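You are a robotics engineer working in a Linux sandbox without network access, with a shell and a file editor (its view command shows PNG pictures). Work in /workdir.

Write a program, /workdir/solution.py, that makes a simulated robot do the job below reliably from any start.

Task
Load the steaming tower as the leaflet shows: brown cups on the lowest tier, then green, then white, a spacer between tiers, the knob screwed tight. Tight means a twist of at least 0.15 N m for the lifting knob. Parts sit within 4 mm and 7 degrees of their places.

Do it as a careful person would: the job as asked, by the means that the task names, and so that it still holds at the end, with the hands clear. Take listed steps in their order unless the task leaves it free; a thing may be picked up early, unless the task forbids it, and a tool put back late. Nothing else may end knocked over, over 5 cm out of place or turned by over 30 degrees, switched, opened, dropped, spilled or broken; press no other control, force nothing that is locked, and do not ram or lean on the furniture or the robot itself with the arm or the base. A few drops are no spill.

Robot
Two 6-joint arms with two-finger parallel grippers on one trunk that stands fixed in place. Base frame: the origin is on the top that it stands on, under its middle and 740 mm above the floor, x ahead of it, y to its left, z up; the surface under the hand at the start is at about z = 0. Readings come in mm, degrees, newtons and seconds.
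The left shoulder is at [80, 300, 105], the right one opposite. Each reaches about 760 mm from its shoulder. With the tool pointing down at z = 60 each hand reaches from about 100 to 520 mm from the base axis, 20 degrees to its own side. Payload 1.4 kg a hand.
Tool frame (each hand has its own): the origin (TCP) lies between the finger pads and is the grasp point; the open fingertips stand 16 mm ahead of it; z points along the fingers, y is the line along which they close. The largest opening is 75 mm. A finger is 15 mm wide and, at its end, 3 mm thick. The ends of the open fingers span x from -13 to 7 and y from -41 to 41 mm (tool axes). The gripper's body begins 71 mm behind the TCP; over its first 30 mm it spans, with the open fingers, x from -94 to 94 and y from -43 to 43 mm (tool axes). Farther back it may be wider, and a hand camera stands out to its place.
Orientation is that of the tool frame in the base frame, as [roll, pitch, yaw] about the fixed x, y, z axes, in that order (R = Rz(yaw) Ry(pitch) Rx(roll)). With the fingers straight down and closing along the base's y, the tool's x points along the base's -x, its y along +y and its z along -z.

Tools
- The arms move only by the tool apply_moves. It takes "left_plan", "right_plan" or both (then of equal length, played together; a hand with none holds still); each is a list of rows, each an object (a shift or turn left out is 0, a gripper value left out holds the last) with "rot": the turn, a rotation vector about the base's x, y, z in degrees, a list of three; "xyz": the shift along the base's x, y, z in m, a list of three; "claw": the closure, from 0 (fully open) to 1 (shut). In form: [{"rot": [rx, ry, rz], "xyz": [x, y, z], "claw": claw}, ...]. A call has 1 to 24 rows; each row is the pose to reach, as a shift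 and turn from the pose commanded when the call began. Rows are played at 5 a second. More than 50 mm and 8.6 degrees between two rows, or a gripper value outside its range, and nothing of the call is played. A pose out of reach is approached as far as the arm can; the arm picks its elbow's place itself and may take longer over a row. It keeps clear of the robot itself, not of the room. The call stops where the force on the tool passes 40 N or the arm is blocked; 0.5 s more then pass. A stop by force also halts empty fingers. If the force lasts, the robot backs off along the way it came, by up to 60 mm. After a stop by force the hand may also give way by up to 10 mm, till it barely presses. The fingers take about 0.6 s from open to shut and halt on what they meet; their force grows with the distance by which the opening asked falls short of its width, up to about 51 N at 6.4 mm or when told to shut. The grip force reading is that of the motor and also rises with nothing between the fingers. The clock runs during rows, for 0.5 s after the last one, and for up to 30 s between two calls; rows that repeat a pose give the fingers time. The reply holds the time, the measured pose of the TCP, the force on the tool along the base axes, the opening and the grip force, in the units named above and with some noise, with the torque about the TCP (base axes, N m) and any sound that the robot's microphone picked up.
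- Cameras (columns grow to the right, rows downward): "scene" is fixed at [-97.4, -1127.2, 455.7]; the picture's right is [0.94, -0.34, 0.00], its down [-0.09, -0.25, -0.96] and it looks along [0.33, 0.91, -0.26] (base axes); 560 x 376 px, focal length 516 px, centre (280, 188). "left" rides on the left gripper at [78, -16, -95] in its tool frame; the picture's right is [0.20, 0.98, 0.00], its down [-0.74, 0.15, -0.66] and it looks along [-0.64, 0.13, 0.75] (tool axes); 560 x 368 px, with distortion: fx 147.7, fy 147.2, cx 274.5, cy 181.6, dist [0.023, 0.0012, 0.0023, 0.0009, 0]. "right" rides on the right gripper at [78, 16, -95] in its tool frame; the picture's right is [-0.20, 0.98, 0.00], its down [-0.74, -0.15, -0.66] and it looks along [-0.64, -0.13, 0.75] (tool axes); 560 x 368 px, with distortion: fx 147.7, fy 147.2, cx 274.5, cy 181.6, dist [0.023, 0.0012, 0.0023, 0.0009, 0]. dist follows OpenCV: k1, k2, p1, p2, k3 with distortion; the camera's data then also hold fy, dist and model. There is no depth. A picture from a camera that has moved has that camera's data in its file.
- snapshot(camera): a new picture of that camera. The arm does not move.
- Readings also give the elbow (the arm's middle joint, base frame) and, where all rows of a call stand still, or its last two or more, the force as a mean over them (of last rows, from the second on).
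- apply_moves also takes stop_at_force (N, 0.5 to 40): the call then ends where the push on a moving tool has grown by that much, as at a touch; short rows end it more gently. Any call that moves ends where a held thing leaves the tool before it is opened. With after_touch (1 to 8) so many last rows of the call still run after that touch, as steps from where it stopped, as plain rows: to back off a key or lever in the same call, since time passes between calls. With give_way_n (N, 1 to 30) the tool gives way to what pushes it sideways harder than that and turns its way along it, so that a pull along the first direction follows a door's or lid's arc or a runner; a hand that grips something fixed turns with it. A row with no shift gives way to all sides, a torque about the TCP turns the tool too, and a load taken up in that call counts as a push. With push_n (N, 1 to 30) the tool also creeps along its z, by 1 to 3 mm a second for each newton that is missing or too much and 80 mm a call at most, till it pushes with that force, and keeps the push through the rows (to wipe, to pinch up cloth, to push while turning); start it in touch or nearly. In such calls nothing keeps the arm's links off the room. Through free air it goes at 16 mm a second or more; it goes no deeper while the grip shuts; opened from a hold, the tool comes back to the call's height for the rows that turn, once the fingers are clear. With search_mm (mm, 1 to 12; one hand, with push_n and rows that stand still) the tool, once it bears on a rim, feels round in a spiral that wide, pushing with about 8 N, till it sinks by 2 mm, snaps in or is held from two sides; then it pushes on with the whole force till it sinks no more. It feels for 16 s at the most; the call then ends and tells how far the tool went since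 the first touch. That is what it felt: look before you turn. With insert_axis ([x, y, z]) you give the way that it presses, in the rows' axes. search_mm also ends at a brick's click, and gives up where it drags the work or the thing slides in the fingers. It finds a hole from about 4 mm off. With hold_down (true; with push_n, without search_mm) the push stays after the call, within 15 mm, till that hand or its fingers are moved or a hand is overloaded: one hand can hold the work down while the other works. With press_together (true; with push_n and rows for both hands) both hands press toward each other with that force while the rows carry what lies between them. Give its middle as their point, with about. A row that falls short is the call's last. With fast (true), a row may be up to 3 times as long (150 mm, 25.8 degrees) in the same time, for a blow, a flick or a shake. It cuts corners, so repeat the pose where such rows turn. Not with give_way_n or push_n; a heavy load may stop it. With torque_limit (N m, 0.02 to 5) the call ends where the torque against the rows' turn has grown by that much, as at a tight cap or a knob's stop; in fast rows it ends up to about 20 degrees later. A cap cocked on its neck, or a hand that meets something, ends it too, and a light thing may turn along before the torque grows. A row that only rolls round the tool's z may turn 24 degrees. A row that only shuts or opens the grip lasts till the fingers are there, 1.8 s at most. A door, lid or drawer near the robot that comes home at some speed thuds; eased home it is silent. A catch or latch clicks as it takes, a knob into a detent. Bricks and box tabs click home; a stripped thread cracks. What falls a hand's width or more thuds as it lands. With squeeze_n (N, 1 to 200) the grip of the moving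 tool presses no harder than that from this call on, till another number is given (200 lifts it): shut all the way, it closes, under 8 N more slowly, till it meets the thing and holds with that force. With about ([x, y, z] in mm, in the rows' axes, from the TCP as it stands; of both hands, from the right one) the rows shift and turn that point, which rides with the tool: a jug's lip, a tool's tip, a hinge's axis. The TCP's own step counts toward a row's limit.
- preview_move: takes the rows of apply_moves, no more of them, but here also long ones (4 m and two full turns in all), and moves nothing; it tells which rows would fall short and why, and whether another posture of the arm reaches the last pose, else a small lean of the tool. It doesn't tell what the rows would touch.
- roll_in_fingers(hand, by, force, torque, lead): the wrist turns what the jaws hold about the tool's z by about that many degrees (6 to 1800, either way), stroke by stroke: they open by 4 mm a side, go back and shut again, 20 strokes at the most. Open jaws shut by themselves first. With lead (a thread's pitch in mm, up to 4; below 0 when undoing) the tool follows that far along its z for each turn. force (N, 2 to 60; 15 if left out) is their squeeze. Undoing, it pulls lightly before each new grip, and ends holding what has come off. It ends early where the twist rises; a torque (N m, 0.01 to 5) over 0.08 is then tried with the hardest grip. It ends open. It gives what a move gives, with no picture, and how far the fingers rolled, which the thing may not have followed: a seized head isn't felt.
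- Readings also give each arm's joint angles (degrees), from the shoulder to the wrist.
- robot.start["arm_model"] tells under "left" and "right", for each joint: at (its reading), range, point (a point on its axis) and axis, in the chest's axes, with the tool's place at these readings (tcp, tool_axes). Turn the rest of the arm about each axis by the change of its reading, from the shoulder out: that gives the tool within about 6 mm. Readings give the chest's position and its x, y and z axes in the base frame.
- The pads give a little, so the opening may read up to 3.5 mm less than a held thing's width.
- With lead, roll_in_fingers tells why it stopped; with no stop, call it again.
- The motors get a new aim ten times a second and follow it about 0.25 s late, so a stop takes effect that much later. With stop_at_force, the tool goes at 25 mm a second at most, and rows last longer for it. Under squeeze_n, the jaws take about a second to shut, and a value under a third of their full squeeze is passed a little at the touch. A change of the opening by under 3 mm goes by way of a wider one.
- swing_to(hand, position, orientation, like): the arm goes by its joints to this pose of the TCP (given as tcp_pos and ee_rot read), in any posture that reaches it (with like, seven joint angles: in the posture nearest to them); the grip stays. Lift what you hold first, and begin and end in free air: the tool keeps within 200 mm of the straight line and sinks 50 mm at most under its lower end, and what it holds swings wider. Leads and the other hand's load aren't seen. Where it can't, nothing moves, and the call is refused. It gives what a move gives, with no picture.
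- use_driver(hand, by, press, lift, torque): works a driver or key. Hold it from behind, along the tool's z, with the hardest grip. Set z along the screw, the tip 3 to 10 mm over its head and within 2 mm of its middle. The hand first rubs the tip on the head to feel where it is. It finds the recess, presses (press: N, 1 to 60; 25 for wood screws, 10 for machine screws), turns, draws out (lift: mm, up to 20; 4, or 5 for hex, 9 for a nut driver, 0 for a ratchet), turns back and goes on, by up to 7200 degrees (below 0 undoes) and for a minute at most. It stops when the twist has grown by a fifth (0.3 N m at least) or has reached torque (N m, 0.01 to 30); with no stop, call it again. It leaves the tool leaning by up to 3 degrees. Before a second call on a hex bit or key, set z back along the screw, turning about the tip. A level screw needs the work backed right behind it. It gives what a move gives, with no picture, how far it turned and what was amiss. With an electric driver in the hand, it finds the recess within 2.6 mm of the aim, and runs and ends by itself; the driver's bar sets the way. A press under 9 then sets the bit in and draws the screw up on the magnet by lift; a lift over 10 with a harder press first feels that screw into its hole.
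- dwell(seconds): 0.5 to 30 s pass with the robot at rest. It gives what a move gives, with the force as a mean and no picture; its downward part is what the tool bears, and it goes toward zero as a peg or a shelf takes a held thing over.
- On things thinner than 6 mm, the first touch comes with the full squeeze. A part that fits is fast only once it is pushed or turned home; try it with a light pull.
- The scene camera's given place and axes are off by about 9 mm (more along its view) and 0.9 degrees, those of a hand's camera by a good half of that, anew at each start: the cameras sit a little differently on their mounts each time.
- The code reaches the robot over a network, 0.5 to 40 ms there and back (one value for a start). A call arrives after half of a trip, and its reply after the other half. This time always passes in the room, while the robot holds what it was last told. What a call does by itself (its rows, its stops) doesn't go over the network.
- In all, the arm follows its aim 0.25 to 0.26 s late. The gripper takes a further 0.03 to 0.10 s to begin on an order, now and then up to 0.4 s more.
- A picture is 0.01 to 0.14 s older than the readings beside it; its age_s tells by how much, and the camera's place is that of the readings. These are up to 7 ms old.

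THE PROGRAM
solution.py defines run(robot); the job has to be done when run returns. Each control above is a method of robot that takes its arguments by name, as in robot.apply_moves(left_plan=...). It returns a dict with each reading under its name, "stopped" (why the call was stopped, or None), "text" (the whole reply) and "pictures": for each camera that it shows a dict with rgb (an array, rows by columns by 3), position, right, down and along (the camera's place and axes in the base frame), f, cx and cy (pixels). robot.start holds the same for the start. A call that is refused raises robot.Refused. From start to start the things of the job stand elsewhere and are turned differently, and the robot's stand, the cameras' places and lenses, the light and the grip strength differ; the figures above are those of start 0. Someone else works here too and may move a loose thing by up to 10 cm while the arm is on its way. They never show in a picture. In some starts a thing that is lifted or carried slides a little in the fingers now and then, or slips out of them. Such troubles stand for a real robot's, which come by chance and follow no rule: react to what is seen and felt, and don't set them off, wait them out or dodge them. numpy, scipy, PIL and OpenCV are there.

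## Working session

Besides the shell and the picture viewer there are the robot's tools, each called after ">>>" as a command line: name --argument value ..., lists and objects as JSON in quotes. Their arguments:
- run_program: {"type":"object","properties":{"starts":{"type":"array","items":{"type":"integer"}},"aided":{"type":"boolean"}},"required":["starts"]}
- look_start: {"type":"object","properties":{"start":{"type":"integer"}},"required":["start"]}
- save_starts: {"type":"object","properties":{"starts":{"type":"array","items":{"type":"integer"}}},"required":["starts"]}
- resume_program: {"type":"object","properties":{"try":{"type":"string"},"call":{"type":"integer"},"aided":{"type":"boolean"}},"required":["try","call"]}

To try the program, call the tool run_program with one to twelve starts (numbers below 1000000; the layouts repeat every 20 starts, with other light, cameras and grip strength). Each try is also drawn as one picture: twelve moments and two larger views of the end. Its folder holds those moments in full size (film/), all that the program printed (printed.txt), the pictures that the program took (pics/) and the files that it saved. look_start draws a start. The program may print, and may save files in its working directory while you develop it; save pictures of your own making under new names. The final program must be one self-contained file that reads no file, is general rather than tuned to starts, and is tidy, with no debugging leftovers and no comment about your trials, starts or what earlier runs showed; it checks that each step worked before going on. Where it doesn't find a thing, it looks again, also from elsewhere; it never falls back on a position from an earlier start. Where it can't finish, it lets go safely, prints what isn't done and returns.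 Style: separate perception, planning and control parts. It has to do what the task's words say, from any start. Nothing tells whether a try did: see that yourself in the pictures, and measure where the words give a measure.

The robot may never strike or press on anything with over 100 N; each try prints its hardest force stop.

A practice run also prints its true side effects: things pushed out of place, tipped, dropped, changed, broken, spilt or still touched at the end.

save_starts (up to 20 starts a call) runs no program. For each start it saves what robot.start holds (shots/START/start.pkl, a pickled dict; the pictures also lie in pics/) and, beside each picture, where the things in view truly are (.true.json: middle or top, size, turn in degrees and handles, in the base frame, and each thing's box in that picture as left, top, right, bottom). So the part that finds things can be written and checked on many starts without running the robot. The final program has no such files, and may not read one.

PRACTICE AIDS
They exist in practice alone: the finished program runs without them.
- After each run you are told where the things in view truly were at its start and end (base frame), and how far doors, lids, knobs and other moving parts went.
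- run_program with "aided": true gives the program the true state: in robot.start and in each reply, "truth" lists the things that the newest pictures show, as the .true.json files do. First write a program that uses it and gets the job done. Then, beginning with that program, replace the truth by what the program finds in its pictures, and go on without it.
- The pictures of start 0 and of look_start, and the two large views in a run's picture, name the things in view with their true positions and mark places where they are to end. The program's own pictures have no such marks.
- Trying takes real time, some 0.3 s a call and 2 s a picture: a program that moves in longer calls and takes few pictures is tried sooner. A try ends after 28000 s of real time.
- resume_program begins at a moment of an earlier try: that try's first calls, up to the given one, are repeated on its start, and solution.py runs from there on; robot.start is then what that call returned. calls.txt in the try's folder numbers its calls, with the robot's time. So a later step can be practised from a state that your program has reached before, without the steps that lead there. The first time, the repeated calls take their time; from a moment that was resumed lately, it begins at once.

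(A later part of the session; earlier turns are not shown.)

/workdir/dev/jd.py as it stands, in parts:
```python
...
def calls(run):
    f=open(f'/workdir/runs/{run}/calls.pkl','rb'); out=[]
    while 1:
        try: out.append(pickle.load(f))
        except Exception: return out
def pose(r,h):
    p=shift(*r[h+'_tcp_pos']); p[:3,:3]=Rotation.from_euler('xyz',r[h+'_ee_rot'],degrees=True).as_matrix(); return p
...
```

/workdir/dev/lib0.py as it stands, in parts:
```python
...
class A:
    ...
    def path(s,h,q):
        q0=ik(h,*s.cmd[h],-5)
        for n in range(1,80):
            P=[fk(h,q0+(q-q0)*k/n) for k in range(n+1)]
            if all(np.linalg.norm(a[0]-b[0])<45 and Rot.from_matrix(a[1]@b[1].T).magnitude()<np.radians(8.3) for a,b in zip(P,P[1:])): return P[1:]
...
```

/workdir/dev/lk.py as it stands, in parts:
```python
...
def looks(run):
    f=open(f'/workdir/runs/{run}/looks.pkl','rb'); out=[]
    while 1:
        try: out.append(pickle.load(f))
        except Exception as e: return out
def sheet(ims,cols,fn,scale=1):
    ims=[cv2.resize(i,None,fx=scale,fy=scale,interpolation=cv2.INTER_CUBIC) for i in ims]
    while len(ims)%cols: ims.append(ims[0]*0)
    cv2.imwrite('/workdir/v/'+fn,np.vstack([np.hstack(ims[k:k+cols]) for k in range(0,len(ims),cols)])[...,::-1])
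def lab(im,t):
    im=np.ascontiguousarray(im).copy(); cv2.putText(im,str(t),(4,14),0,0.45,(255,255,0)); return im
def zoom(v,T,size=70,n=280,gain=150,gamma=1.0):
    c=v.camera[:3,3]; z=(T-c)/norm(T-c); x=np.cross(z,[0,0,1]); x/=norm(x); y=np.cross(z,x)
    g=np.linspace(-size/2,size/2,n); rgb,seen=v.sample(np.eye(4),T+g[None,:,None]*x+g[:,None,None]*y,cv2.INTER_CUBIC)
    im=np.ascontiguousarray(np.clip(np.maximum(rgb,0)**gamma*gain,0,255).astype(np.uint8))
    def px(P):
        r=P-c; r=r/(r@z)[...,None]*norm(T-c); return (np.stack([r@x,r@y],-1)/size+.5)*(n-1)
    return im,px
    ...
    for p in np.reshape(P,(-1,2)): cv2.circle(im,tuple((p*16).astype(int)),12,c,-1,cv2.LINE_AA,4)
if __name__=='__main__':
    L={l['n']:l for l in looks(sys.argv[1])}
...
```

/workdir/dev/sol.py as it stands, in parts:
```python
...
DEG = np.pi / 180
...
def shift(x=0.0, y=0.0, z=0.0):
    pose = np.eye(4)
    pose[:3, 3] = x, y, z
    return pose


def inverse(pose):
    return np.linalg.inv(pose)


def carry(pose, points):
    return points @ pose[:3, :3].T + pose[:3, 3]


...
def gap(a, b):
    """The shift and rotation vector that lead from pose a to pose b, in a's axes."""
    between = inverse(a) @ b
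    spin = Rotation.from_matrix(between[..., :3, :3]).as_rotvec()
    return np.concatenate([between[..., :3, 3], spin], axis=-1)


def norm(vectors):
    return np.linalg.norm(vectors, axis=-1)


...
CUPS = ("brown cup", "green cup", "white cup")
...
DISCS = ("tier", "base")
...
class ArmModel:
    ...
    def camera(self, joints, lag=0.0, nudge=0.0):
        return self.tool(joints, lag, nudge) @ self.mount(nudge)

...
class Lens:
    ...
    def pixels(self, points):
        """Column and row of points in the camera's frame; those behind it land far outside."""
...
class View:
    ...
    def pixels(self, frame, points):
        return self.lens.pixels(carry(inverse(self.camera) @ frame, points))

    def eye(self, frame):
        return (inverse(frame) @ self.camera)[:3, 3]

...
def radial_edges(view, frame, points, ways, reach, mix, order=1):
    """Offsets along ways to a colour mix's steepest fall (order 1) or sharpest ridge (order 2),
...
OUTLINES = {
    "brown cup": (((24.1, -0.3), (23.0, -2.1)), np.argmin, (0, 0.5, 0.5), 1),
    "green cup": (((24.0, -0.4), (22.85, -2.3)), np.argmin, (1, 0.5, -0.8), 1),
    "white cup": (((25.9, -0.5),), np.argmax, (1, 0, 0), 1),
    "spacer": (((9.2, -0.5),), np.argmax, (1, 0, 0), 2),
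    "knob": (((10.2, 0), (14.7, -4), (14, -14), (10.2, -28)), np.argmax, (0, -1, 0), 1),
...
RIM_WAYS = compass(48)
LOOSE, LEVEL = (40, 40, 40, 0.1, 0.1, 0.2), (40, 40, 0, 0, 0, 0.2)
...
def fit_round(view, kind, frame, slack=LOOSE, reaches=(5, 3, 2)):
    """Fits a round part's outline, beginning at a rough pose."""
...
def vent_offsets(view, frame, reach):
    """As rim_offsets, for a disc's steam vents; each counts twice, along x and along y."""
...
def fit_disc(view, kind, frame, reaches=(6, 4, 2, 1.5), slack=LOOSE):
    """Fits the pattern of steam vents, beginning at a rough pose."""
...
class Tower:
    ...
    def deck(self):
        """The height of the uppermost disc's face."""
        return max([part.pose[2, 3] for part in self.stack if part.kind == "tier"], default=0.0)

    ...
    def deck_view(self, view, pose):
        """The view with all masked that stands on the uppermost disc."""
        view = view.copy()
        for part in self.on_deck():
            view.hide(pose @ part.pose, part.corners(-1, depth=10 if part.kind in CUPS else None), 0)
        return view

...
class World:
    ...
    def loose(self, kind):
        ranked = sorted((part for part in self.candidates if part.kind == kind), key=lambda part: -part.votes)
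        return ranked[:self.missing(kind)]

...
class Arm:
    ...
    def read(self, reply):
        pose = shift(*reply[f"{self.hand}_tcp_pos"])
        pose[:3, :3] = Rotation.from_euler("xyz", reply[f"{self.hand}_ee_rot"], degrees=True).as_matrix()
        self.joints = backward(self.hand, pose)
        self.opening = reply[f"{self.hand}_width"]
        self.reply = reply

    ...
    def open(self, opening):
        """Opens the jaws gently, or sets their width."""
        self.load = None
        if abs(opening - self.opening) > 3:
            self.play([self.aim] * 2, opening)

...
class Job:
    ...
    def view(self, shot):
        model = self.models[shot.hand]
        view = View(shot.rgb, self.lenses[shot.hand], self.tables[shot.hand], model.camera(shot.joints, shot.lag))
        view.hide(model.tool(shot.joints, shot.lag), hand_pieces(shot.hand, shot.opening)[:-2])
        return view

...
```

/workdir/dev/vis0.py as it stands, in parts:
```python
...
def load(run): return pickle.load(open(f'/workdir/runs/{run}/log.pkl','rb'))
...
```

```bash
cd /workdir/runs; for s in 100 103 110; do echo == $s; grep -B5 -A9 "STOPPED.*held" 013_start$s/log.txt | cut -c1-150; done; cd ../dev; python - <<'E'
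from lk import *
for s,p in ((100,(450,-252)),(103,(151,-108))):
    L=looks('013_start%d'%s)
    print([t for l in L[-30:] for t in l['truth'] or [] if norm(np.subtract(t['centre'][:2],p))<3][:1])
E
```

```text
== 100
[116 185]   glide z31.5 miss [-1.  -1.   0.3] [-0.1  0.5 -0.1] F [-1.5  0.1  0.5] w 69.6
[117 186]   glide z31.5 miss [0.5 0.2 0.3] [ 0.3  0.2 -0.1] F [-0.8  0.2  0.6] w 69.6
[119 188]   closed 50.4 23.3
[120 190]   glide z76.8 miss [ 1.  -0.3 -1.4] [ 0. -0.  0.] F [-0.2  0.3 -2.1] w 50.4
[121 190]   hold [ 0.4 -0.1  5.8] d [ 0.  -0.1 -0. ] [-0.7  1.4  0. ] w 50.4
[122 192] STOPPED stopped in row 7 (right hand): the held thing left the tool; the commanded pose is now the measured one [('left_torque', [0.03, -0.0
[122 192] HITCH in travel stopped in row 7 (right hand): the held thing left the tool; the commanded pose is now the measured one
[122 192] RECOVER
[125 195]   glide z192.1 miss [-0.  -0.2  0. ] [ 0.  -0.   0.1] F [ 0.1 -0.2  0.2] w 70.4
[126 195]   track 0 [0. 0. 0.]
[126 195] PLAN brown cup right cost 12 [ 500.6 -179.2] tilt 10 seat [ 0. 50. 14.] spot None
[128 198]   track 0 [0. 0. 0.]
[129 200]   glide z47.2 miss [ 0.3  0.6 -3.1] [-0.7  0.2 -0.1] F [0.7 0.4 1. ] w 70.4
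[130 201]   glide z31.2 miss [ 1.   0.5 -1. ] [-0.6 -0.1  0. ] F [0.6 0.5 1.1] w 70.4
[131 202]   glide z31.2 miss [ 0.4 -0.5  0. ] [-0.7  0.1 -0. ] F [2.6 0.8 0.1] w 70.4
== 103
[84 138]   glide z47.5 miss [0.4 0.3 0.6] [-0.2 -0.  -0.1] F [-0.2  1.   1.4] w 69.6
[85 140]   glide z31.5 miss [-0.3 -0.5  0.8] [-0.1 -0.1 -0. ] F [ 0.5 -0.6  1.3] w 69.6
[87 142]   closed 51.0 21.9
[88 144]   glide z76.8 miss [ 0.  -0.4 -0.8] [-0.  -0.1  0. ] F [-0.4  0.  -2.5] w 51.0
[89 144]   hold [-1.7 -0.   5.7] d [-0.  -0.  -0.1] [-0.1  1.2 -0. ] w 51.0
[90 146] STOPPED stopped in row 9 (right hand): the held thing left the tool; the commanded pose is now the measured one [('left_torque', [0.02, -0.01
[90 146] SOUND heard: thud
[90 146] HITCH in travel stopped in row 9 (right hand): the held thing left the tool; the commanded pose is now the measured one
[90 146] RECOVER
[93 149]   glide z189.0 miss [ 0.3 -0.4  0.1] [-0.   0.  -0.1] F [ 0.1 -0.2  0. ] w 69.9
[94 149]   track 38 [ 1.5  0.4 -0.3]
[94 149] PLAN brown cup right cost 11 [ 335.9 -368.3] tilt 0 seat [ -0. -50.  14.] spot None
[96 153]   track 0 [0. 0. 0.]
[97 155]   glide z47.5 miss [-0.5 -0.8 -0.2] [-0.4  0.   0. ] F [-0.1  0.7  1.3] w 69.9
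[98 156]   glide z31.5 miss [-0.6 -0.3 -0.8] [-0.2  0.1  0. ] F [0.4 0.5 1.4] w 69.9
== 110
[401 603]   glide z31.5 miss [-0.1  1.   0.3] [-0.4 -0.1 -0.2] F [0.8 0.8 0.7] w 70.2
[402 604]   glide z31.5 miss [-0.2  0.9  0.3] [-0.4 -0.1 -0.1] F [ 0.9  0.7 -0.1] w 70.2
[404 606]   closed 51.1 21.1
[405 608]   glide z76.8 miss [ 0.4 -0.5 -1.3] [ 0.  -0.2 -0.3] F [-0.2  1.3 -2.3] w 51.1
[406 608]   hold [-0.   1.1  7. ] d [2.2 1.1 1.2] [-4.3 -7.2  0.2] w 51.1
[407 611] STOPPED stopped in row 10 (right hand): the held thing left the tool; the commanded pose is now the measured one [('left_torque', [0.02, -0.
[407 611] SOUND heard: thud
[407 611] HITCH in travel stopped in row 10 (right hand): the held thing left the tool; the commanded pose is now the measured one
[407 611] RECOVER
[410 614]   glide z187.9 miss [ 0.   0.4 -0. ] [-0.  -0.1  0.1] F [-0.3  0.4  0. ] w 69.9
[411 614]   track 0 [0. 0. 0.]
[411 614] PLAN white cup right cost 11 [ 232.9 -293.2] tilt 0 seat [ 50.   0. 100.] spot None
[413 617]   track 0 [0. 0. 0.]
[414 618]   glide z47.5 miss [-0.5  0.4  2.2] [-0. -0.  0.] F [ 0.2 -0.1  1. ] w 69.9
[415 620]   glide z31.5 miss [ 0.2  0.4 -0.2] [ 0.  -0.2 -0.1] F [0.2 0.2 1.4] w 69.9
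[{'name': 'bean cake cup', 'centre': [450.0, -252.0, 13.0], 'size': [52.0, 52.0, 26.0], 'yaw': -166.0, 'tilt': 180, 'foot_top_z': [0.0, 26.0]}]
[{'name': 'bean cake cup', 'centre': [151.0, -108.0, 13.0], 'size': [52.0, 52.0, 26.0], 'yaw': 149.0, 'tilt': 180, 'foot_top_z': [0.0, 26.0]}]
```

```bash
cd /workdir/dev; python - <<'E'
from lk import *
import glob
ims=[]
for s,ns in ((100,(121,126)),(103,(89,94)),(110,(406,411))):
    L={l['n']:l for l in looks('013_start%d'%s)}
    ims.append(lab(L[ns[1]]['shot'].rgb,s))
    f=open('/workdir/runs/013_start%d/calls.pkl'%s,'rb'); C=[]
    for k in range(ns[1]+1): C.append(pickle.load(f))
    for k in range(ns[0]-2,ns[1]):
        r=C[k][2]
        if 'time_s' in r: print(s,k,C[k][0],r['time_s'],r['right_tcp_pos'],r['right_ee_rot'],r['right_width'],r['right_grasp_force'],len(C[k][1].get('right_plan',[])))
    rows=C[ns[0]+1][1]['right_plan']; print(np.round([np.array(r['xyz'])*1000 for r in rows]).tolist())
    a={(t['name'],tuple(t['centre'])) for t in L[ns[0]]['truth']}
    print([(t['name'],t['centre'],t['tilt']) for t in L[ns[1]]['truth'] if (t['name'],tuple(t['centre'])) not in a and 'cake' in t['name']])
sheet(ims,3,'lk.png')
E
```

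```text
100 119 apply_moves 188.0 [418.6, -177.0, 32.2] [179.9, 3.5, -164.6] 50.4 23.3 3
100 120 apply_moves 189.9 [419.3, -177.8, 76.5] [179.9, 3.6, -164.6] 50.4 23.1 7
100 122 apply_moves 192.0 [416.5, -169.6, 195.2] [-179.9, 13.3, -161.3] 17.4 0.1 16
100 123 swing_to 192.8 [418.0, -172.2, 195.2] [180.0, 13.3, -162.1] 0.1 0.0 0
100 124 apply_moves 194.1 [417.9, -172.1, 195.2] [180.0, 13.3, -162.1] 70.4 0.1 2
100 125 apply_moves 195.2 [418.0, -172.6, 195.2] [180.0, 13.3, -162.1] 70.4 0.1 3
[[-0.0, 1.0, 9.0], [-1.0, 0.0, 13.0], [-1.0, -1.0, 44.0], [-4.0, -2.0, 92.0], [-7.0, 2.0, 114.0], [-11.0, 21.0, 111.0], [-20.0, 38.0, 107.0], [-28.0, 55.0, 107.0], [-37.0, 71.0, 107.0], [-47.0, 87.0, 107.0], [-55.0, 104.0, 98.0], [-66.0, 115.0, 108.0], [-72.0, 121.0, 108.0], [-73.0, 123.0, 108.0], [-73.0, 123.0, 108.0], [-73.0, 123.0, 108.0]]
[('bean cake cup', [450.0, -252.0, 13.0], 180), ('shrimp cake cup', [450.0, -307.0, 13.0], 0)]
103 87 apply_moves 141.8 [191.3, -185.0, 32.6] [-179.7, 0.9, -136.0] 51.0 21.9 3
103 88 apply_moves 143.7 [192.4, -186.4, 77.4] [-179.6, 1.0, -136.3] 51.0 21.7 7
103 90 apply_moves 146.2 [217.9, -170.5, 189.7] [179.6, 5.6, -149.2] 27.0 0.1 21
103 91 swing_to 146.9 [218.2, -171.2, 190.2] [179.6, 5.8, -148.5] 11.2 0.1 0
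103 92 apply_moves 148.2 [218.2, -171.2, 190.2] [179.7, 5.9, -148.5] 69.9 0.0 2
103 93 apply_moves 149.4 [218.4, -171.4, 190.3] [179.7, 5.9, -148.5] 69.9 0.1 3
[[-5.0, 5.0, 11.0], [-3.0, 2.0, 33.0], [-2.0, 1.0, 63.0], [-3.0, -2.0, 97.0], [-1.0, -2.0, 113.0], [8.0, 9.0, 109.0], [22.0, 19.0, 108.0], [30.0, 23.0, 108.0], [40.0, 28.0, 107.0], [54.0, 37.0, 107.0], [64.0, 44.0, 106.0], [73.0, 50.0, 106.0], [81.0, 55.0, 106.0], [95.0, 64.0, 106.0], [102.0, 69.0, 106.0], [116.0, 78.0, 105.0], [120.0, 81.0, 105.0], [129.0, 86.0, 105.0], [131.0, 87.0, 105.0], [131.0, 87.0, 105.0], [131.0, 87.0, 105.0]]
[('bean cake cup', [151.0, -108.0, 13.0], 180)]
110 404 apply_moves 606.1 [174.6, -298.1, 31.9] [-179.8, -1.8, 152.2] 51.1 21.1 3
110 405 apply_moves 608.0 [175.3, -298.5, 75.7] [-179.9, -1.7, 151.9] 51.1 21.2 7
110 407 apply_moves 610.6 [250.9, -284.6, 185.6] [177.7, 5.4, 164.7] 23.6 0.2 19
110 408 swing_to 611.4 [249.9, -283.9, 186.7] [177.5, 5.6, 164.2] 11.8 0.0 0
110 409 apply_moves 612.7 [249.9, -284.1, 186.7] [177.5, 5.6, 164.2] 69.9 0.0 2
110 410 apply_moves 613.9 [249.9, -283.9, 186.7] [177.5, 5.7, 164.2] 69.9 0.1 3
[[5.0, 3.0, 7.0], [14.0, 3.0, 26.0], [28.0, 3.0, 54.0], [42.0, 4.0, 82.0], [53.0, 0.0, 103.0], [58.0, 7.0, 107.0], [72.0, 10.0, 106.0], [72.0, 16.0, 106.0], [86.0, 24.0, 105.0], [92.0, 31.0, 105.0], [97.0, 39.0, 105.0], [98.0, 46.0, 106.0], [103.0, 55.0, 106.0], [115.0, 66.0, 105.0], [113.0, 71.0, 105.0], [115.0, 76.0, 105.0], [115.0, 77.0, 105.0], [115.0, 77.0, 105.0], [115.0, 77.0, 105.0]]
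[('shrimp cake cup', [234.0, -295.0, 13.0], 0)]
```

View /workdir/v/lk.png

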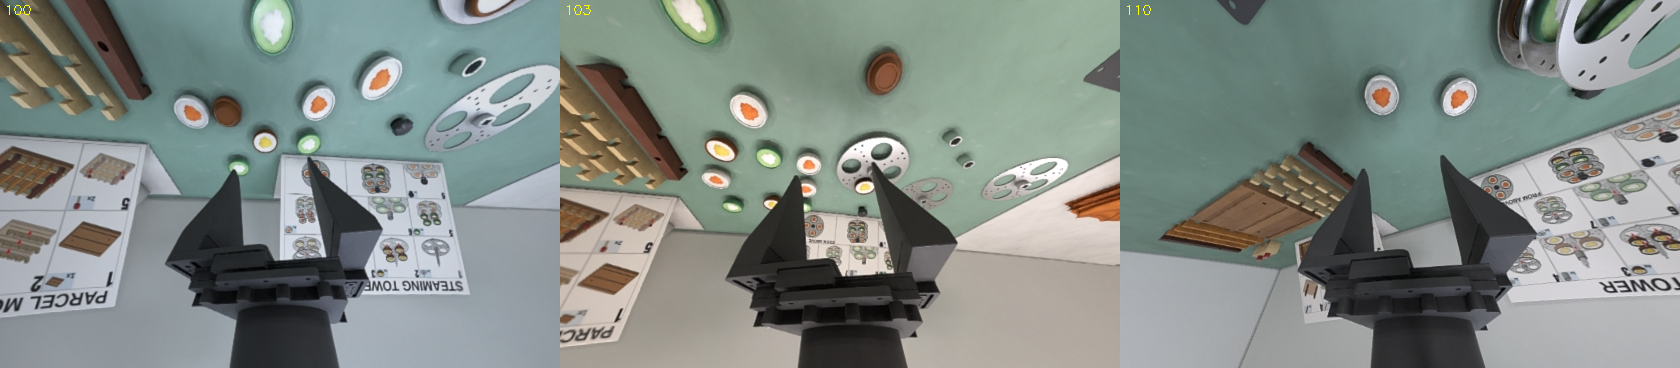

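```bash
cd /workdir/runs; awk '/PLAN tier/{f=1} f' 013_start104/log.txt | grep -v "glide z[0-9][0-9]\.\|closed\|track 0" | cut -c1-130 | head -64
```

```text
[165 245] PLAN tier left cost 10 [380.4 152.9] tilt 25 seat [ 0.  0. 43.] spot None
[170 260]   track 41 [1.4 0.  0.2]
[177 267]   hold [ 2.3 -0.2 19. ] d [-0.2 -0.2  0.1] [ 0.1 -0.  -0. ] w 23.0
[179 270]   hold [ 2.3 -0.2 18.8] d [-0.  -0.  -0.2] [0.  0.2 0. ] w 23.0
[179 270]   track 45 [-0.8 -0.5 -0.1]
[180 272]   glide z159.4 miss [ 1.  -1.5 -1. ] [-0.1  0.4 -0. ] F [ 3.  -4.6  0.1] w 23.0
[181 272]   hold [ 2.3 -0.2 18.8] d [-0.  0. -0.] [ 0. -0. -0.] w 23.0
[181 272]   track 35 [ 0.3 -0.3  0.1]
[182 274]   glide z159.9 miss [ 0.3 -0.4  1. ] [-0.5  0.3 -0.2] F [ 2.6 -3.8  0.3] w 23.0
[183 276]   nod -35.1 moved [  1.   -2.2 -32.7] F [-0.1  1.1 -1.3]
[184 276]   hold [ 2.3 -0.2 18.9] d [ 0. -0.  0.] [-0. -0.  0.] w 23.0
[184 276]   track 26 [-1.1 -0.4 -0.1]
[186 278]   hold [ 2.3 -0.2 19. ] d [-0.   0.   0.1] [-0.  -0.1  0. ] w 23.0
[187 279] HITCH in place a pose was out of reach
[187 279] RECOVER
[190 284]   glide z170.0 miss [-1.   1.4 -0.4] [ 0.3  0.2 -0.1] F [-2.5  4.1 -2.8] w 44.2
[191 284] PLAN tier left cost 10 [300.  384.2] tilt 25 seat [ 0.  0. 43.] spot None
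[202 299]   hold [ 2.6 -0.1 19.1] d [-0.  -0.1 -0.2] [ 0.1  0.  -0. ] w 22.9
[205 306]   hold [ 2.6 -0.1 19. ] d [ 0.  -0.  -0.1] [-0.1  0.4  0. ] w 22.9
[207 307]   hold [ 2.6 -0.1 19. ] d [-0. -0.  0.] [-0. -0.  0.] w 22.9
[209 309]   hold [ 2.6 -0.1 19. ] d [ 0. -0. -0.] [-0.  0. -0.] w 22.9
[211 312]   hold [ 2.6 -0.1 19.1] d [-0.   0.1  0. ] [ 0.1 -0.1  0. ] w 22.9
[213 316]   hold [ 2.6 -0.1 19.1] d [-0.  -0.1  0. ] [-0.1  0.2  0. ] w 22.9
[213 316] HITCH in bring the tower is not in view
[213 316] RECOVER
[214 318]   glide z181.2 miss [-0.1  0.2 -0.3] [0.  0.1 0. ] F [-0.4 -0.1 -2.5] w 22.9
[216 320]   hold [ 2.6 -0.1 19.1] d [ 0.1 -0.  -0. ] [ 0.2 -0.4 -0.1] w 22.9
[223 328] PLAN tier left cost 12 [303.1 386.3] tilt 25 seat [ 0.  0. 43.] spot None
[233 341]   hold [ 3.7 -0.  18.5] d [-0.2 -0.  -0.2] [-0.2 -0.4 -0.1] w 22.8
[236 352]   hold [ 3.7 -0.1 18.3] d [-0.  -0.  -0.1] [-0.   0.4 -0. ] w 22.8
[238 353]   hold [ 3.7 -0.1 18.3] d [-0. -0. -0.] [ 0.1 -0.1  0. ] w 22.8
[240 355]   hold [ 3.7 -0.1 18.3] d [0. 0. 0.] [-0.  0.  0.] w 22.8
[242 358]   hold [ 3.7 -0.  18.5] d [0.  0.1 0.1] [ 0.  -0.1 -0. ] w 22.8
[244 362]   hold [ 3.7 -0.  18.3] d [ 0.  -0.  -0.1] [0.  0.2 0. ] w 22.8
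[244 362]   track 23 [ 1.3 -0.2 -0.4]
[246 366]   glide z159.5 miss [-1.9 -0.3 -0.6] [-0.1  0.1 -0.2] F [ 1.7 -2.  -0.2] w 22.8
[247 366]   hold [ 3.7 -0.1 18.3] d [ 0.  -0.1 -0.1] [-0.  -0.  -0.1] w 22.8
[248 367]   glide z160.0 miss [ 1.   0.2 -3.6] [0.6 0.1 0.2] F [ 2.9 -3.8  0. ] w 22.8
[249 368]   glide z160.0 miss [ 0.1  0.1 -4. ] [ 0.6  0.3 -0.1] F [ 0.7 -1.5 -2.5] w 22.8
[250 370]   glide z160.0 miss [ 1.1  0.8 -3.6] [0.5 0.4 0.1] F [ 1.5 -1.9 -1.8] w 22.8
[251 371]   glide z160.0 miss [-0.1 -0.3 -3.6] [0.3 0.6 0.2] F [ 1.1 -0.6 -2.6] w 22.8
[252 373]   nod -30.5 moved [  1.7  -1.1 -29.3] F [-1.2  1.7 -1.3]
[253 373]   hold [ 3.7 -0.1 18.4] d [-0.   0.   0.1] [-0.   0.1 -0. ] w 22.8
[255 375]   hold [ 3.8 -0.1 18.4] d [0.1 0.  0. ] [ 0.2 -0.7 -0. ] w 22.8
[257 376]   hold [ 3.8 -0.1 18.4] d [-0.  0. -0.] [ 0. -0.  0.] w 22.8
[259 378]   hold [ 3.8 -0.1 18.4] d [ 0. -0. -0.] [-0.  0.  0.] w 22.8
[259 378] HITCH in lower the tier does not reach its seat
[259 378] RECOVER
[260 380]   glide z170.0 miss [0.8 1.6 0.9] [ 0.1 -0.3  0.1] F [-2.6  3.9 -5. ] w 22.8
[263 387]   hold [ 3.7 -0.1 18.4] d [-0. -0. -0.] [ 0.2  0.  -0. ] w 22.8
[270 394] PLAN tier left cost 12 [300.9 387. ] tilt 25 seat [ 0.  0. 43.] spot None
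[280 406]   hold [ 3.3 -0.2 19.3] d [-0.  -0.2 -0.2] [0.4 0.2 0.1] w 23.2
[283 413]   hold [ 3.3 -0.3 19.2] d [-0.1 -0.  -0.1] [ 0.1  0.3 -0.1] w 23.2
[285 415]   hold [ 3.3 -0.2 19.2] d [ 0.  0. -0.] [-0.  -0.1  0. ] w 23.2
[287 417]   hold [ 3.3 -0.3 19.2] d [ 0. -0.  0.] [ 0.   0.1 -0. ] w 23.2
[289 419]   hold [ 3.3 -0.2 19.2] d [ 0.  0. -0.] [ 0.  0. -0.] w 23.2
[291 422]   hold [ 3.2 -0.3 19.2] d [-0.1 -0.   0.1] [-0.1 -0.   0. ] w 23.2
[291 422] HITCH in bring the tower is not in view
[291 422] RECOVER
[292 423]   glide z186.1 miss [ 0.2  0.3 -0.2] [ 0.   0.1 -0. ] F [ 2.7 -1.8 -0.1] w 23.2
[295 431]   hold [ 3.3 -0.3 19.4] d [ 0.1 -0.   0.1] [-0.1 -0.3  0.1] w 23.2
[302 438] PLAN tier left cost 13 [300.1 387. ] tilt -15 seat [ 0.  0. 43.] spot None
[311 451]   hold [-3.9 -0.2 18.9] d [ 0.1 -0.2 -0.3] [ 0.1 -0.  -0.1] w 23.0
[314 461]   hold [-3.7 -0.  17.8] d [ 0.3  0.2 -1.1] [ 0.7 -0.2  0.3] w 23.0
```

```bash
cd /workdir/runs; grep -H "not between\|not where\|not in view" 013*/log.txt | sed 's/013_start//; s/.log.txt//; s/HITCH in//'
```

```text
101:[61 106]  confirm the brown cup is not where it was
101:[181 270]  pick the tier is not between the fingers
101:[190 282]  pick the tier is not between the fingers
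101:[400 574]  bring the tower is not in view
102:[342 524]  confirm the white cup is not where it was
104:[213 316]  bring the tower is not in view
104:[291 422]  bring the tower is not in view
104:[322 471]  bring the tower is not in view
105:[165 276]  pick the spacer is not between the fingers
106:[418 637]  pick the white cup is not between the fingers
107:[213 303]  confirm the green cup is not where it was
107:[295 420]  pick the green cup is not between the fingers
108:[380 597]  pick the green cup is not between the fingers
110:[416 620]  pick the white cup is not between the fingers
```

```bash
cd /workdir/dev; cat >> lk.py <<'E'
def calls(run,upto=10**9):
    f=open(f'/workdir/runs/{run}/calls.pkl','rb'); out=[]
    while len(out)<=upto:
        try: out.append(pickle.load(f))
        except Exception as e: break
    return out
E
python - <<'E'
from lk import *
C=calls('013_start104',188)
for k in (183,185,187): print(C[k][1]['left_plan'][-1],C[k][2]['left_joint angles'],[l for l in C[k][2]['text'].split('\n') if '_' not in l.split(':')[0] and 'chest' not in l])
L={l['n']:l for l in looks('013_start104')}
a=L[186]['job'].arms['left']; print(a.aim/DEG,a.joints/DEG)
ims=[]
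for s,n in ((101,61),(101,181),(101,400),(102,342),(105,165),(106,418),(107,213),(107,295),(110,416)):
    L={l['n']:l for l in looks('013_start%d'%s)}; ims.append(lab(L[n]['shot'].rgb,(s,n)))
sheet(ims,3,'lk.png')
E
```

```text
{'xyz': [0.0028893516100388867, -0.0026191965068903754, -0.05249718916336155], 'rot': [6.4379190372663535, 4.483530442471924, -0.39228371424386016]} [53.8, 30.0, 0.0, 66.0, 66.8, 103.2, 32.0] ["left joints allow a turn about the tool's z of: [150.0, -80.0]"]
{'xyz': [0.00033178051285710807, 0.0011938145069077563, -0.027145785974603428], 'rot': [-3.7389579027671926, -1.921534089537162, 0.7061329930559167]} [53.6, 28.3, 0.0, 79.4, 54.0, 103.0, 32.3] ["left joints allow a turn about the tool's z of: [160.0, -80.0]"]
{'xyz': [0.0, 0.0, 0.0], 'rot': [0.0, 0.0, 0.0], 'claw': 0.52} [53.7, 28.4, 0.0, 79.4, 54.1, 103.2, 32.2] ["left hand out of reach, approached as far as the arm can: row 1 (row 1: the arm can't take that pose from this posture; short by 0.0 mm and 3.0 degrees)", "left joints allow a turn about the tool's z of: [150.0, -80.0]"]
[-53.41  26.01  80.17  52.3  -12.43 -32.95] [-53.64  28.26  79.43  54.01 -13.01 -32.3 ]
```

View /workdir/v/lk.png

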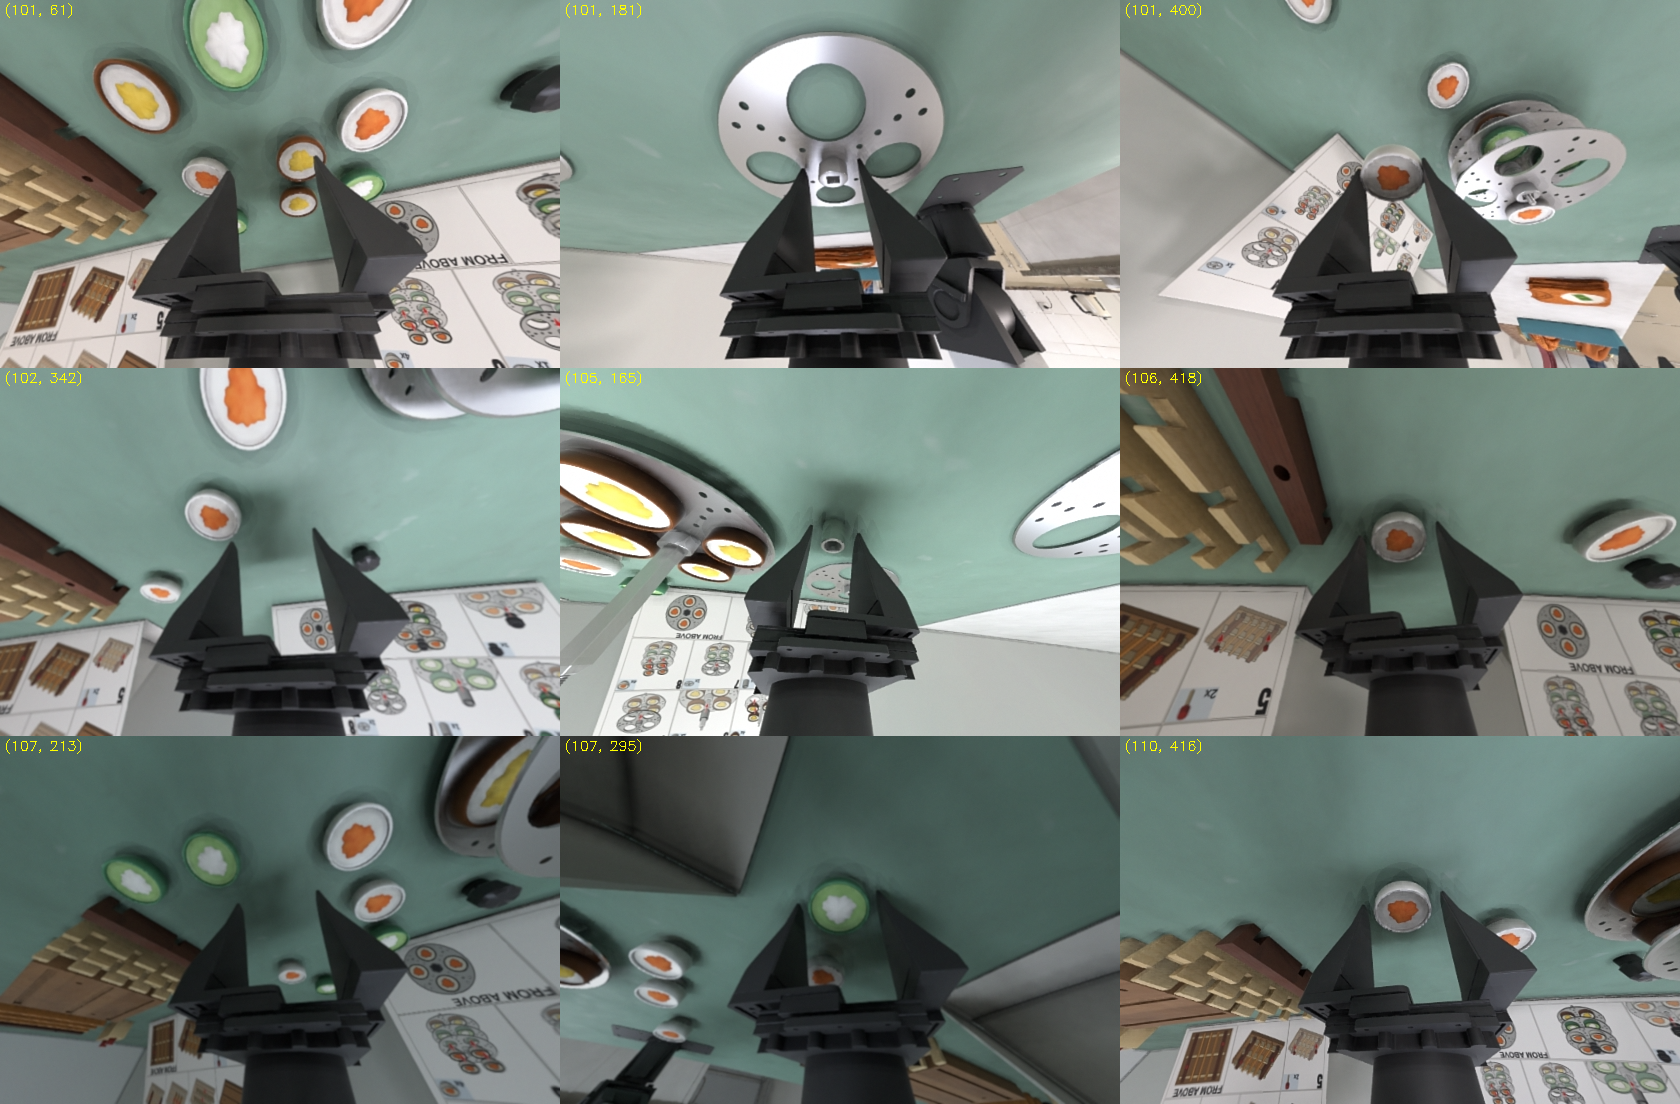

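```bash
cd /workdir/dev; cat > mk13.py <<'E'
# compact dataset of all looks of a batch
from lk import *
import glob,os
D=[]
for r in sorted(glob.glob('/workdir/runs/%s_*'%sys.argv[1])):
    for l in looks(os.path.basename(r)): l['run']=int(r.split('start')[1]); D.append(l)
pickle.dump(D,open('L%s.pkl'%sys.argv[1],'wb')); print(len(D))
E
python mk13.py 013; cat > t12.py <<'E'
from lk import *
D=pickle.load(open('L013.pkl','rb'))
NAME={'bean':CUPS[0],'pand':CUPS[1],'shri':CUPS[2],'cup ':'tier','tier':'spacer','lift':'knob','towe':'base'}
ims=[]; R={}
for l in D:
    if not l['tag'].endswith('pick'): continue
    j=l['job']; a=j.active; v=j.view(l['shot'])
    p=min(j.world.candidates,key=lambda p:norm((p.pose-a.tool)[:2,3]))
    f=fit_disc(v,p.kind,p.pose,slack=LEVEL) if p.kind in DISCS else fit_round(v,p.kind,p.pose,LEVEL,(3,2))
    d=(inverse(a.tool)@(f.pose-p.pose))[:3,3] if f else np.full(3,99.)
    R.setdefault(p.kind,[]).append(np.r_[d[:2],f.share if f else 0])
    if norm(d)>2.5 or f.share<0.4:
        print(l['run'],l['n'],p.kind,d,f and f.share,p.seen_from)
for k,r in R.items(): print(k,np.median(r,0),np.percentile(r,[10,90],axis=0).T.ravel())
l=[l for l in D if (l['run'],l['n'])==(101,400)][0]; j=l['job']; v=j.view(l['shot']); t=j.world.tower
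print(t.pose[:3,3],[x for x in l['truth'] if x['name'][:4] in('towe','cup ')])
for r in (4,6,8):
    P,W,O,vis=vent_offsets(t.deck_view(v,t.pose),t.pose@shift(z=t.deck()),r); print(vis,O.reshape(-1,2).T)
f=fit_disc(v,'tier',t.pose@shift(z=t.deck())); print(f.share,gap(t.pose@shift(z=t.deck()),f.pose)/[1,1,1,DEG,DEG,DEG])
E
python t12.py; sed -n '/\[38[5-9] /,/\[401 /p' ../runs/013_start101/log.txt | cut -c1-120
```

```text
[385 554]   glide z31.5 miss [ 0.3 -0.3  0.1] [-0.1  0.   0.1] F [-0.6 -0.3  0.2] w 70.0
[387 556]   closed 50.7 25.9
[388 558]   glide z75.9 miss [-1.1  0.9  0.2] [ 0.1 -0.1  0. ] F [-0.2 -0.2 -2.5] w 50.7
[389 558]   hold [-0.9  1.2  7.9] d [-1.6  1.2  3. ] [-2.  -6.2 -0. ] w 50.7
[392 565]   hold [0.3 0.9 9.9] d [ 1.3 -0.2  2. ] [ 5.4 -5.4  0.8] w 50.7
[392 565]   track 0 [0. 0. 0.]
[394 567]   hold [-0.8  2.3 10. ] d [-1.1  1.3  0.1] [4.4 3.8 1.2] w 50.7
[394 567]   track 0 [0. 0. 0.]
[396 569]   hold [-2.9  0.2 11.5] d [-2.1 -2.1  1.5] [-5.6 -0.2 -0.9] w 50.7
[396 569]   track 0 [0. 0. 0.]
[398 571]   hold [-3.   0.1 11.4] d [-0.1 -0.1 -0.1] [-0.5  0.8 -0. ] w 50.7
[398 571]   track 0 [0. 0. 0.]
[400 574]   hold [-2.9  0.1 11.2] d [ 0.1 -0.  -0.2] [-0.   0.3  0. ] w 50.7
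[400 574]   track 0 [0. 0. 0.]
[400 574] HITCH in bring the tower is not in view
[400 574] RECOVER
[401 576]   glide z185.8 miss [-0.1  0.2  0. ] [ 0.  0. -0.] F [-1.8 -0.2 -2.1] w 50.7bash:  4614 Killed                     python mk13.py 013
Traceback (most recent call last):
  File "/workdir/dev/t12.py", line 2, in <module>
    D=pickle.load(open('L013.pkl','rb'))
EOFError: Ran out of input
```

```bash
cd /workdir/dev; rm -f L013.pkl mk13.py; free -m | head -2; python - <<'E'
s=open('lk.py').read()
i=s.index("if __name__"); j=s.index("def calls")
s=s[:i]+s[j:]+'''import glob,os
NAME={'bean':CUPS[0],'pand':CUPS[1],'shri':CUPS[2],'cup ':'tier','tier':'spacer','lift':'knob','towe':'base'}
def index(d):
    if not os.path.exists(d+'/idx.pkl'):
        f=open(d+'/looks.pkl','rb'); out=[]
        while 1:
            o=f.tell()
            try: l=pickle.load(f)
            except Exception: break
            a=l['job'].arms[l['shot'].hand]; out.append(dict(o=o,n=l['n'],tag=l['tag'],load=a.load and a.load.kind,stack=len(l['job'].world.tower.stack)))
        pickle.dump(out,open(d+'/idx.pkl','wb'))
    return pickle.load(open(d+'/idx.pkl','rb'))
def each(batch,want=lambda i:True):
    for d in sorted(glob.glob('/workdir/runs/%s*'%batch)):
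        f=open(d+'/looks.pkl','rb')
        for i in index(d):
            i['run']=int(d.split('start')[1])
            if want(i): f.seek(i['o']); l=pickle.load(f); l['run']=i['run']; l['dir']=d; yield l
def one(batch,run,n): return next(each(batch+'_start%d'%run,lambda i:i['n']==n))
def true(l,kind,near):
    T=[t for t in l['truth'] or [] if NAME.get(t['name'][:4])==kind]
    t=min(T,key=lambda t:norm(np.subtract(t['centre'],near)),default=None)
    return t if t and norm(np.subtract(t['centre'],near)[:2])<30 else None
'''+s[i:j]
open('lk.py','w').write(s)
s=open('t12.py').read().replace("D=pickle.load(open('L013.pkl','rb'))","D=each('013',lambda i:i['tag'].endswith('pick'))").replace("[l for l in D if (l['run'],l['n'])==(101,400)][0]","one('013',101,400)")
open('t12.py','w').write(s)
E
python t12.py
```

```text
               total        used        free      shared  buff/cache   available
Mem:            3984         455        3457          13         294        3529
101 181 tier [-2.17  0.56  0.57] 0.2 198.41194067021652
101 190 tier [ 0.8   0.66 -0.01] 0.35 185.1954118653488
106 394 white cup [-0.05  0.1   0.  ] 0.3541666666666667 203.47465771658278
106 418 white cup [-2.91 -0.45 -0.02] 0.7083333333333334 192.99279748178265
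106 457 white cup [-2.52 -0.87  0.01] 0.7291666666666666 192.69959953378475
108 380 green cup [-2.88  0.89  1.27] 0.75 182.06023856174298
108 388 green cup [-2.54  0.32  1.2 ] 0.9375 184.36099898075463
110 379 white cup [-1.38 -0.13  0.12] 0.375 199.54730693775733
110 403 white cup [-0.76  0.79 -0.  ] 0.3541666666666667 192.12150938334108
110 416 white cup [ 1.67  0.07 -0.01] 0.3333333333333333 192.1504061617743
111 162 spacer [-0.99 -3.07  0.28] 0.75 203.6707093157596
111 359 white cup [ 1.85 -1.2  -0.  ] 0.3541666666666667 177.56856482380158
111 408 white cup [-2.59 -0.54 -0.  ] 0.6041666666666666 178.29771787562385
brown cup [-0.14 -0.06  1.  ] [-0.71  0.55 -0.75  0.48  1.    1.  ]
spacer [-0.86 -0.37  0.92] [-1.37  0.19 -1.81  0.01  0.67  1.  ]
tier [ 0.03 -0.11  0.55] [-0.73  0.72 -1.32  0.53  0.5   0.6 ]
green cup [ 0.   -0.04  1.  ] [-1.01  0.74 -0.67  0.86  0.89  1.  ]
white cup [-0.17 -0.08  0.76] [-1.93  1.93 -0.8   0.46  0.37  0.84]
knob [-0.58 -0.05  0.96] [-0.67  0.79 -0.5   0.61  0.9   1.  ]
[ 307.24 -153.44   19.3 ] [{'name': 'tower base', 'centre': [303.0, -155.0, 66.0], 'size': [164.0, 164.0, 132.0], 'yaw': -91.0, 'tilt': 0, 'foot_top_z': [0.0, 132.0]}, {'name': 'cup tier', 'centre': [303.0, -155.0, 111.0], 'size': [164.0, 164.0, 17.0], 'yaw': -91.0, 'tilt': 5, 'foot_top_z': [95.0, 127.0]}, {'name': 'cup tier', 'centre': [304.0, -155.0, 68.0], 'size': [164.0, 164.0, 17.0], 'yaw': -91.0, 'tilt': 0, 'foot_top_z': [59.0, 76.0]}]
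38 [[-0.48  0.33 -1.04 -0.52  0.58 -0.48  1.25]
 [ 0.43 -0.36  3.7  -0.8  -1.74 -2.26 -3.47]]
38 [[-0.48  0.33 -1.04 -0.72 -0.52  0.58 -1.73 -0.65 -0.48  1.25 -2.03 -0.61  1.84  1.97 -2.38]
 [ 0.43 -0.36  3.7   4.31 -0.8  -1.74  4.72  5.3  -2.26 -3.47  5.16 -3.86 -4.05 -5.52  5.13]]
38 [[-0.48  0.33 -1.04 -0.72 -0.52  0.58 -1.73 -0.65 -0.48  2.39 -0.61  1.84 -2.54 -0.08  1.97 -2.38 -0.2 ]
 [ 0.43 -0.36  3.7   4.31 -0.8  -1.74  4.72  5.3  -2.26 -7.01 -3.86 -4.05  5.85  6.51 -5.52  5.13  6.76]]
0.95 [-0.5   2.08  0.12 -4.53 -0.62  0.03]
```

```bash
cd /workdir/dev; python - <<'E'
from lk import *
o={}
for l in each('013',lambda i:i['tag'].endswith('place') and i['stack']>6):
    n=len(l['job'].world.tower.stack); lo,hi=(55,75) if n<12 else (98,120)
    T=[t for t in l['truth'] if lo<t['centre'][2]<hi and t['name'][:4] in ('cup ','pand','shri')]
    o.setdefault(l['run'],[]).append('%d:'%n+''.join(('T%d '%t['tilt'] if t['name'][0]=='c' else str(t['tilt'])) for t in T))
for k in o: print(k,' | '.join(o[k]))
E
```

```text
101 7:0T0  | 8:11T1  | 9:000T0  | 10:0000T0  | 11:0000T0  | 12:T0  | 13:T5  | 14:T5 5 | 15:T0 00 | 16:T0 000
102 7:T1 1 | 8:T4 44 | 9:T0 000 | 10:T0 0000 | 11:T0 0000 | 12:T0  | 13:T4 4 | 14:T0 0 | 15:T0 00 | 16:T0 000
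105 7:3T3  | 8:00T0  | 9:000T0  | 10:0000T0  | 11:0000T0  | 12:T0  | 13:T4 4 | 14:T0 00 | 15:T0 000 | 16:T0 0000
106 7:T2 2 | 8:T0 00 | 9:T0 000 | 10:T0 0000 | 11:T0 0000 | 12:T0  | 13:T2 2 | 14:T0 00 | 15:T0 000 | 16:T0 0000
107 7:T2 2 | 8:T3 33 | 9:T0 000 | 10:T0 0000 | 11:T0 0000 | 12:T0  | 13:T5 5 | 14:T0 0 | 15:T0 00 | 16:T0 000
108 7:T2 2 | 8:T2 22
109 7:T3 3 | 8:T0 00 | 9:T0 000 | 10:T0 0000 | 11:T0 0000 | 12:T0  | 13:T4 4 | 14:T3 33 | 15:T0 000 | 16:T0 000
110 7:T2 2 | 8:T0 00 | 9:T0 000 | 10:T0 0000 | 11:T0 0000 | 12:T0  | 13:T2  | 14:T5 5 | 15:T0 00 | 16:T0 000
111 7:T1 1 | 8:T2 22 | 9:T0 000 | 10:T0 0000 | 11:T0 0000 | 12:T0  | 13:T3 3 | 14:T2 22 | 15:T0 00 | 16:T0 000
```

```bash
cd /workdir/dev; python - <<'E'
from lk import *
ims=[]
import itertools
for tag,step in (('pick',5),('pick/check_load',5),('lower/check_load',7),('add/place',5)):
    k=0;row=[]
    for l in each('013',lambda i:i['tag'].endswith(tag) and 12+(tag=='add/place')<=i['stack']<16+(tag=='add/place')):
        k+=1
        if k%step or len(row)>=6: continue
        j=l['job']; a=j.active; v=j.view(l['shot'])
        T=(j.world.tower.pose@j.world.tower.stack[-1].pose)[:3,3] if tag=='add/place' else carry(a.tool,np.array([-1,0,6.]))
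        row.append(lab(zoom(v,T,80,250,gain=120)[0],(l['run'],l['n'])))
    ims+=row
for s,n,p in ((103,94,(151,-108,13)),(100,126,(450,-252,13)),(100,128,(450,-252,13))):
    l=one('013',s,n); ims.append(zoom(l['job'].view(l['shot']),np.array(p,float),80,250)[0])
for l in each('013_start103',lambda i:i['n']>100):
    v=l['job'].view(l['shot']); p=np.array([151,-108,13.]); px=v.pixels(np.eye(4),p); e=v.camera[:3,3]-p
    if (px>20).all() and (px<[540,348]).all() and e[2]<0.75*norm(e) and norm(e)<330 and len(ims)<30: ims.append(zoom(v,p,80,250)[0])
sheet(ims,6,'lk.png')
E
```

```text
(no output)
```

View /workdir/v/lk.png

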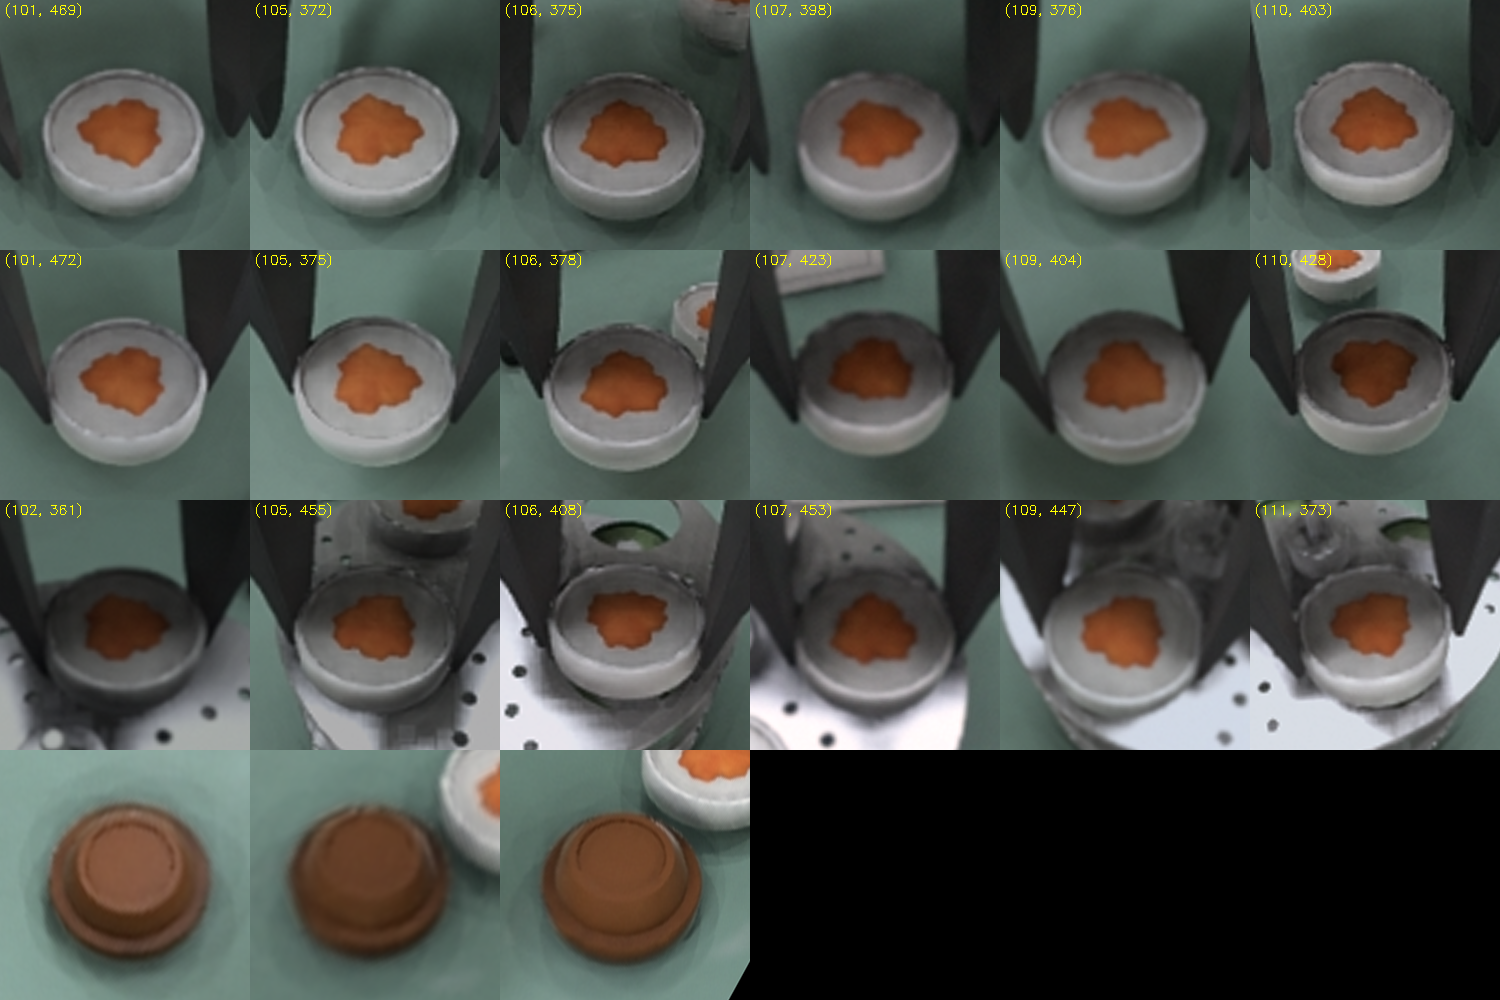

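```bash
cd /workdir/dev; python - <<'E'
from lk import *
import sol
sol.OUTLINES['hull']=(((25.9,-0.5),(25.9,-10)),np.argmax,(4,-3.3,0),1)
R=[];H=[]
for l in each('013',lambda i:i['tag'].endswith(('pick','confirm')) and 6<=i['stack']<16):
    j=l['job']; v=j.view(l['shot'])
    for p in j.world.loose('white cup'):
        e=v.eye(p.pose)
        if norm(e)>200: continue
        f=fit_round(v,'hull',p.pose,LEVEL,(4,3,2))
        if not f or f.share<0.9: continue
        o,ok,_=radial_edges(v,f.pose@shift(z=-1.5),12*RIM_WAYS,RIM_WAYS,6,(1,0,-1))
        if not ok.all(): continue
        F=np.fft.rfft(o+12)/48; c=2*np.array([F[1].real,-F[1].imag]); u=e[:2]/norm(e[:2])
        R.append([F[0].real,norm(c),c@u,norm(e[:2])/e[2],*(2*abs(F[2:6])),o.std(),abs(o-o.mean()).max(),(p.pose-f.pose)[:2,3]@u])
R=np.array(R); print(len(R)); print(R.mean(0),R.std(0),sep='\n'); print(np.polyfit(R[:,3],R[:,2],1))
E
```

```text
37
[12.55  0.46  0.44  0.58  0.07  1.24  0.08  0.07  1.08  2.32  0.76]
[0.11 0.21 0.21 0.15 0.04 0.06 0.05 0.04 0.06 0.28 1.71]
[-0.14  0.53]
```

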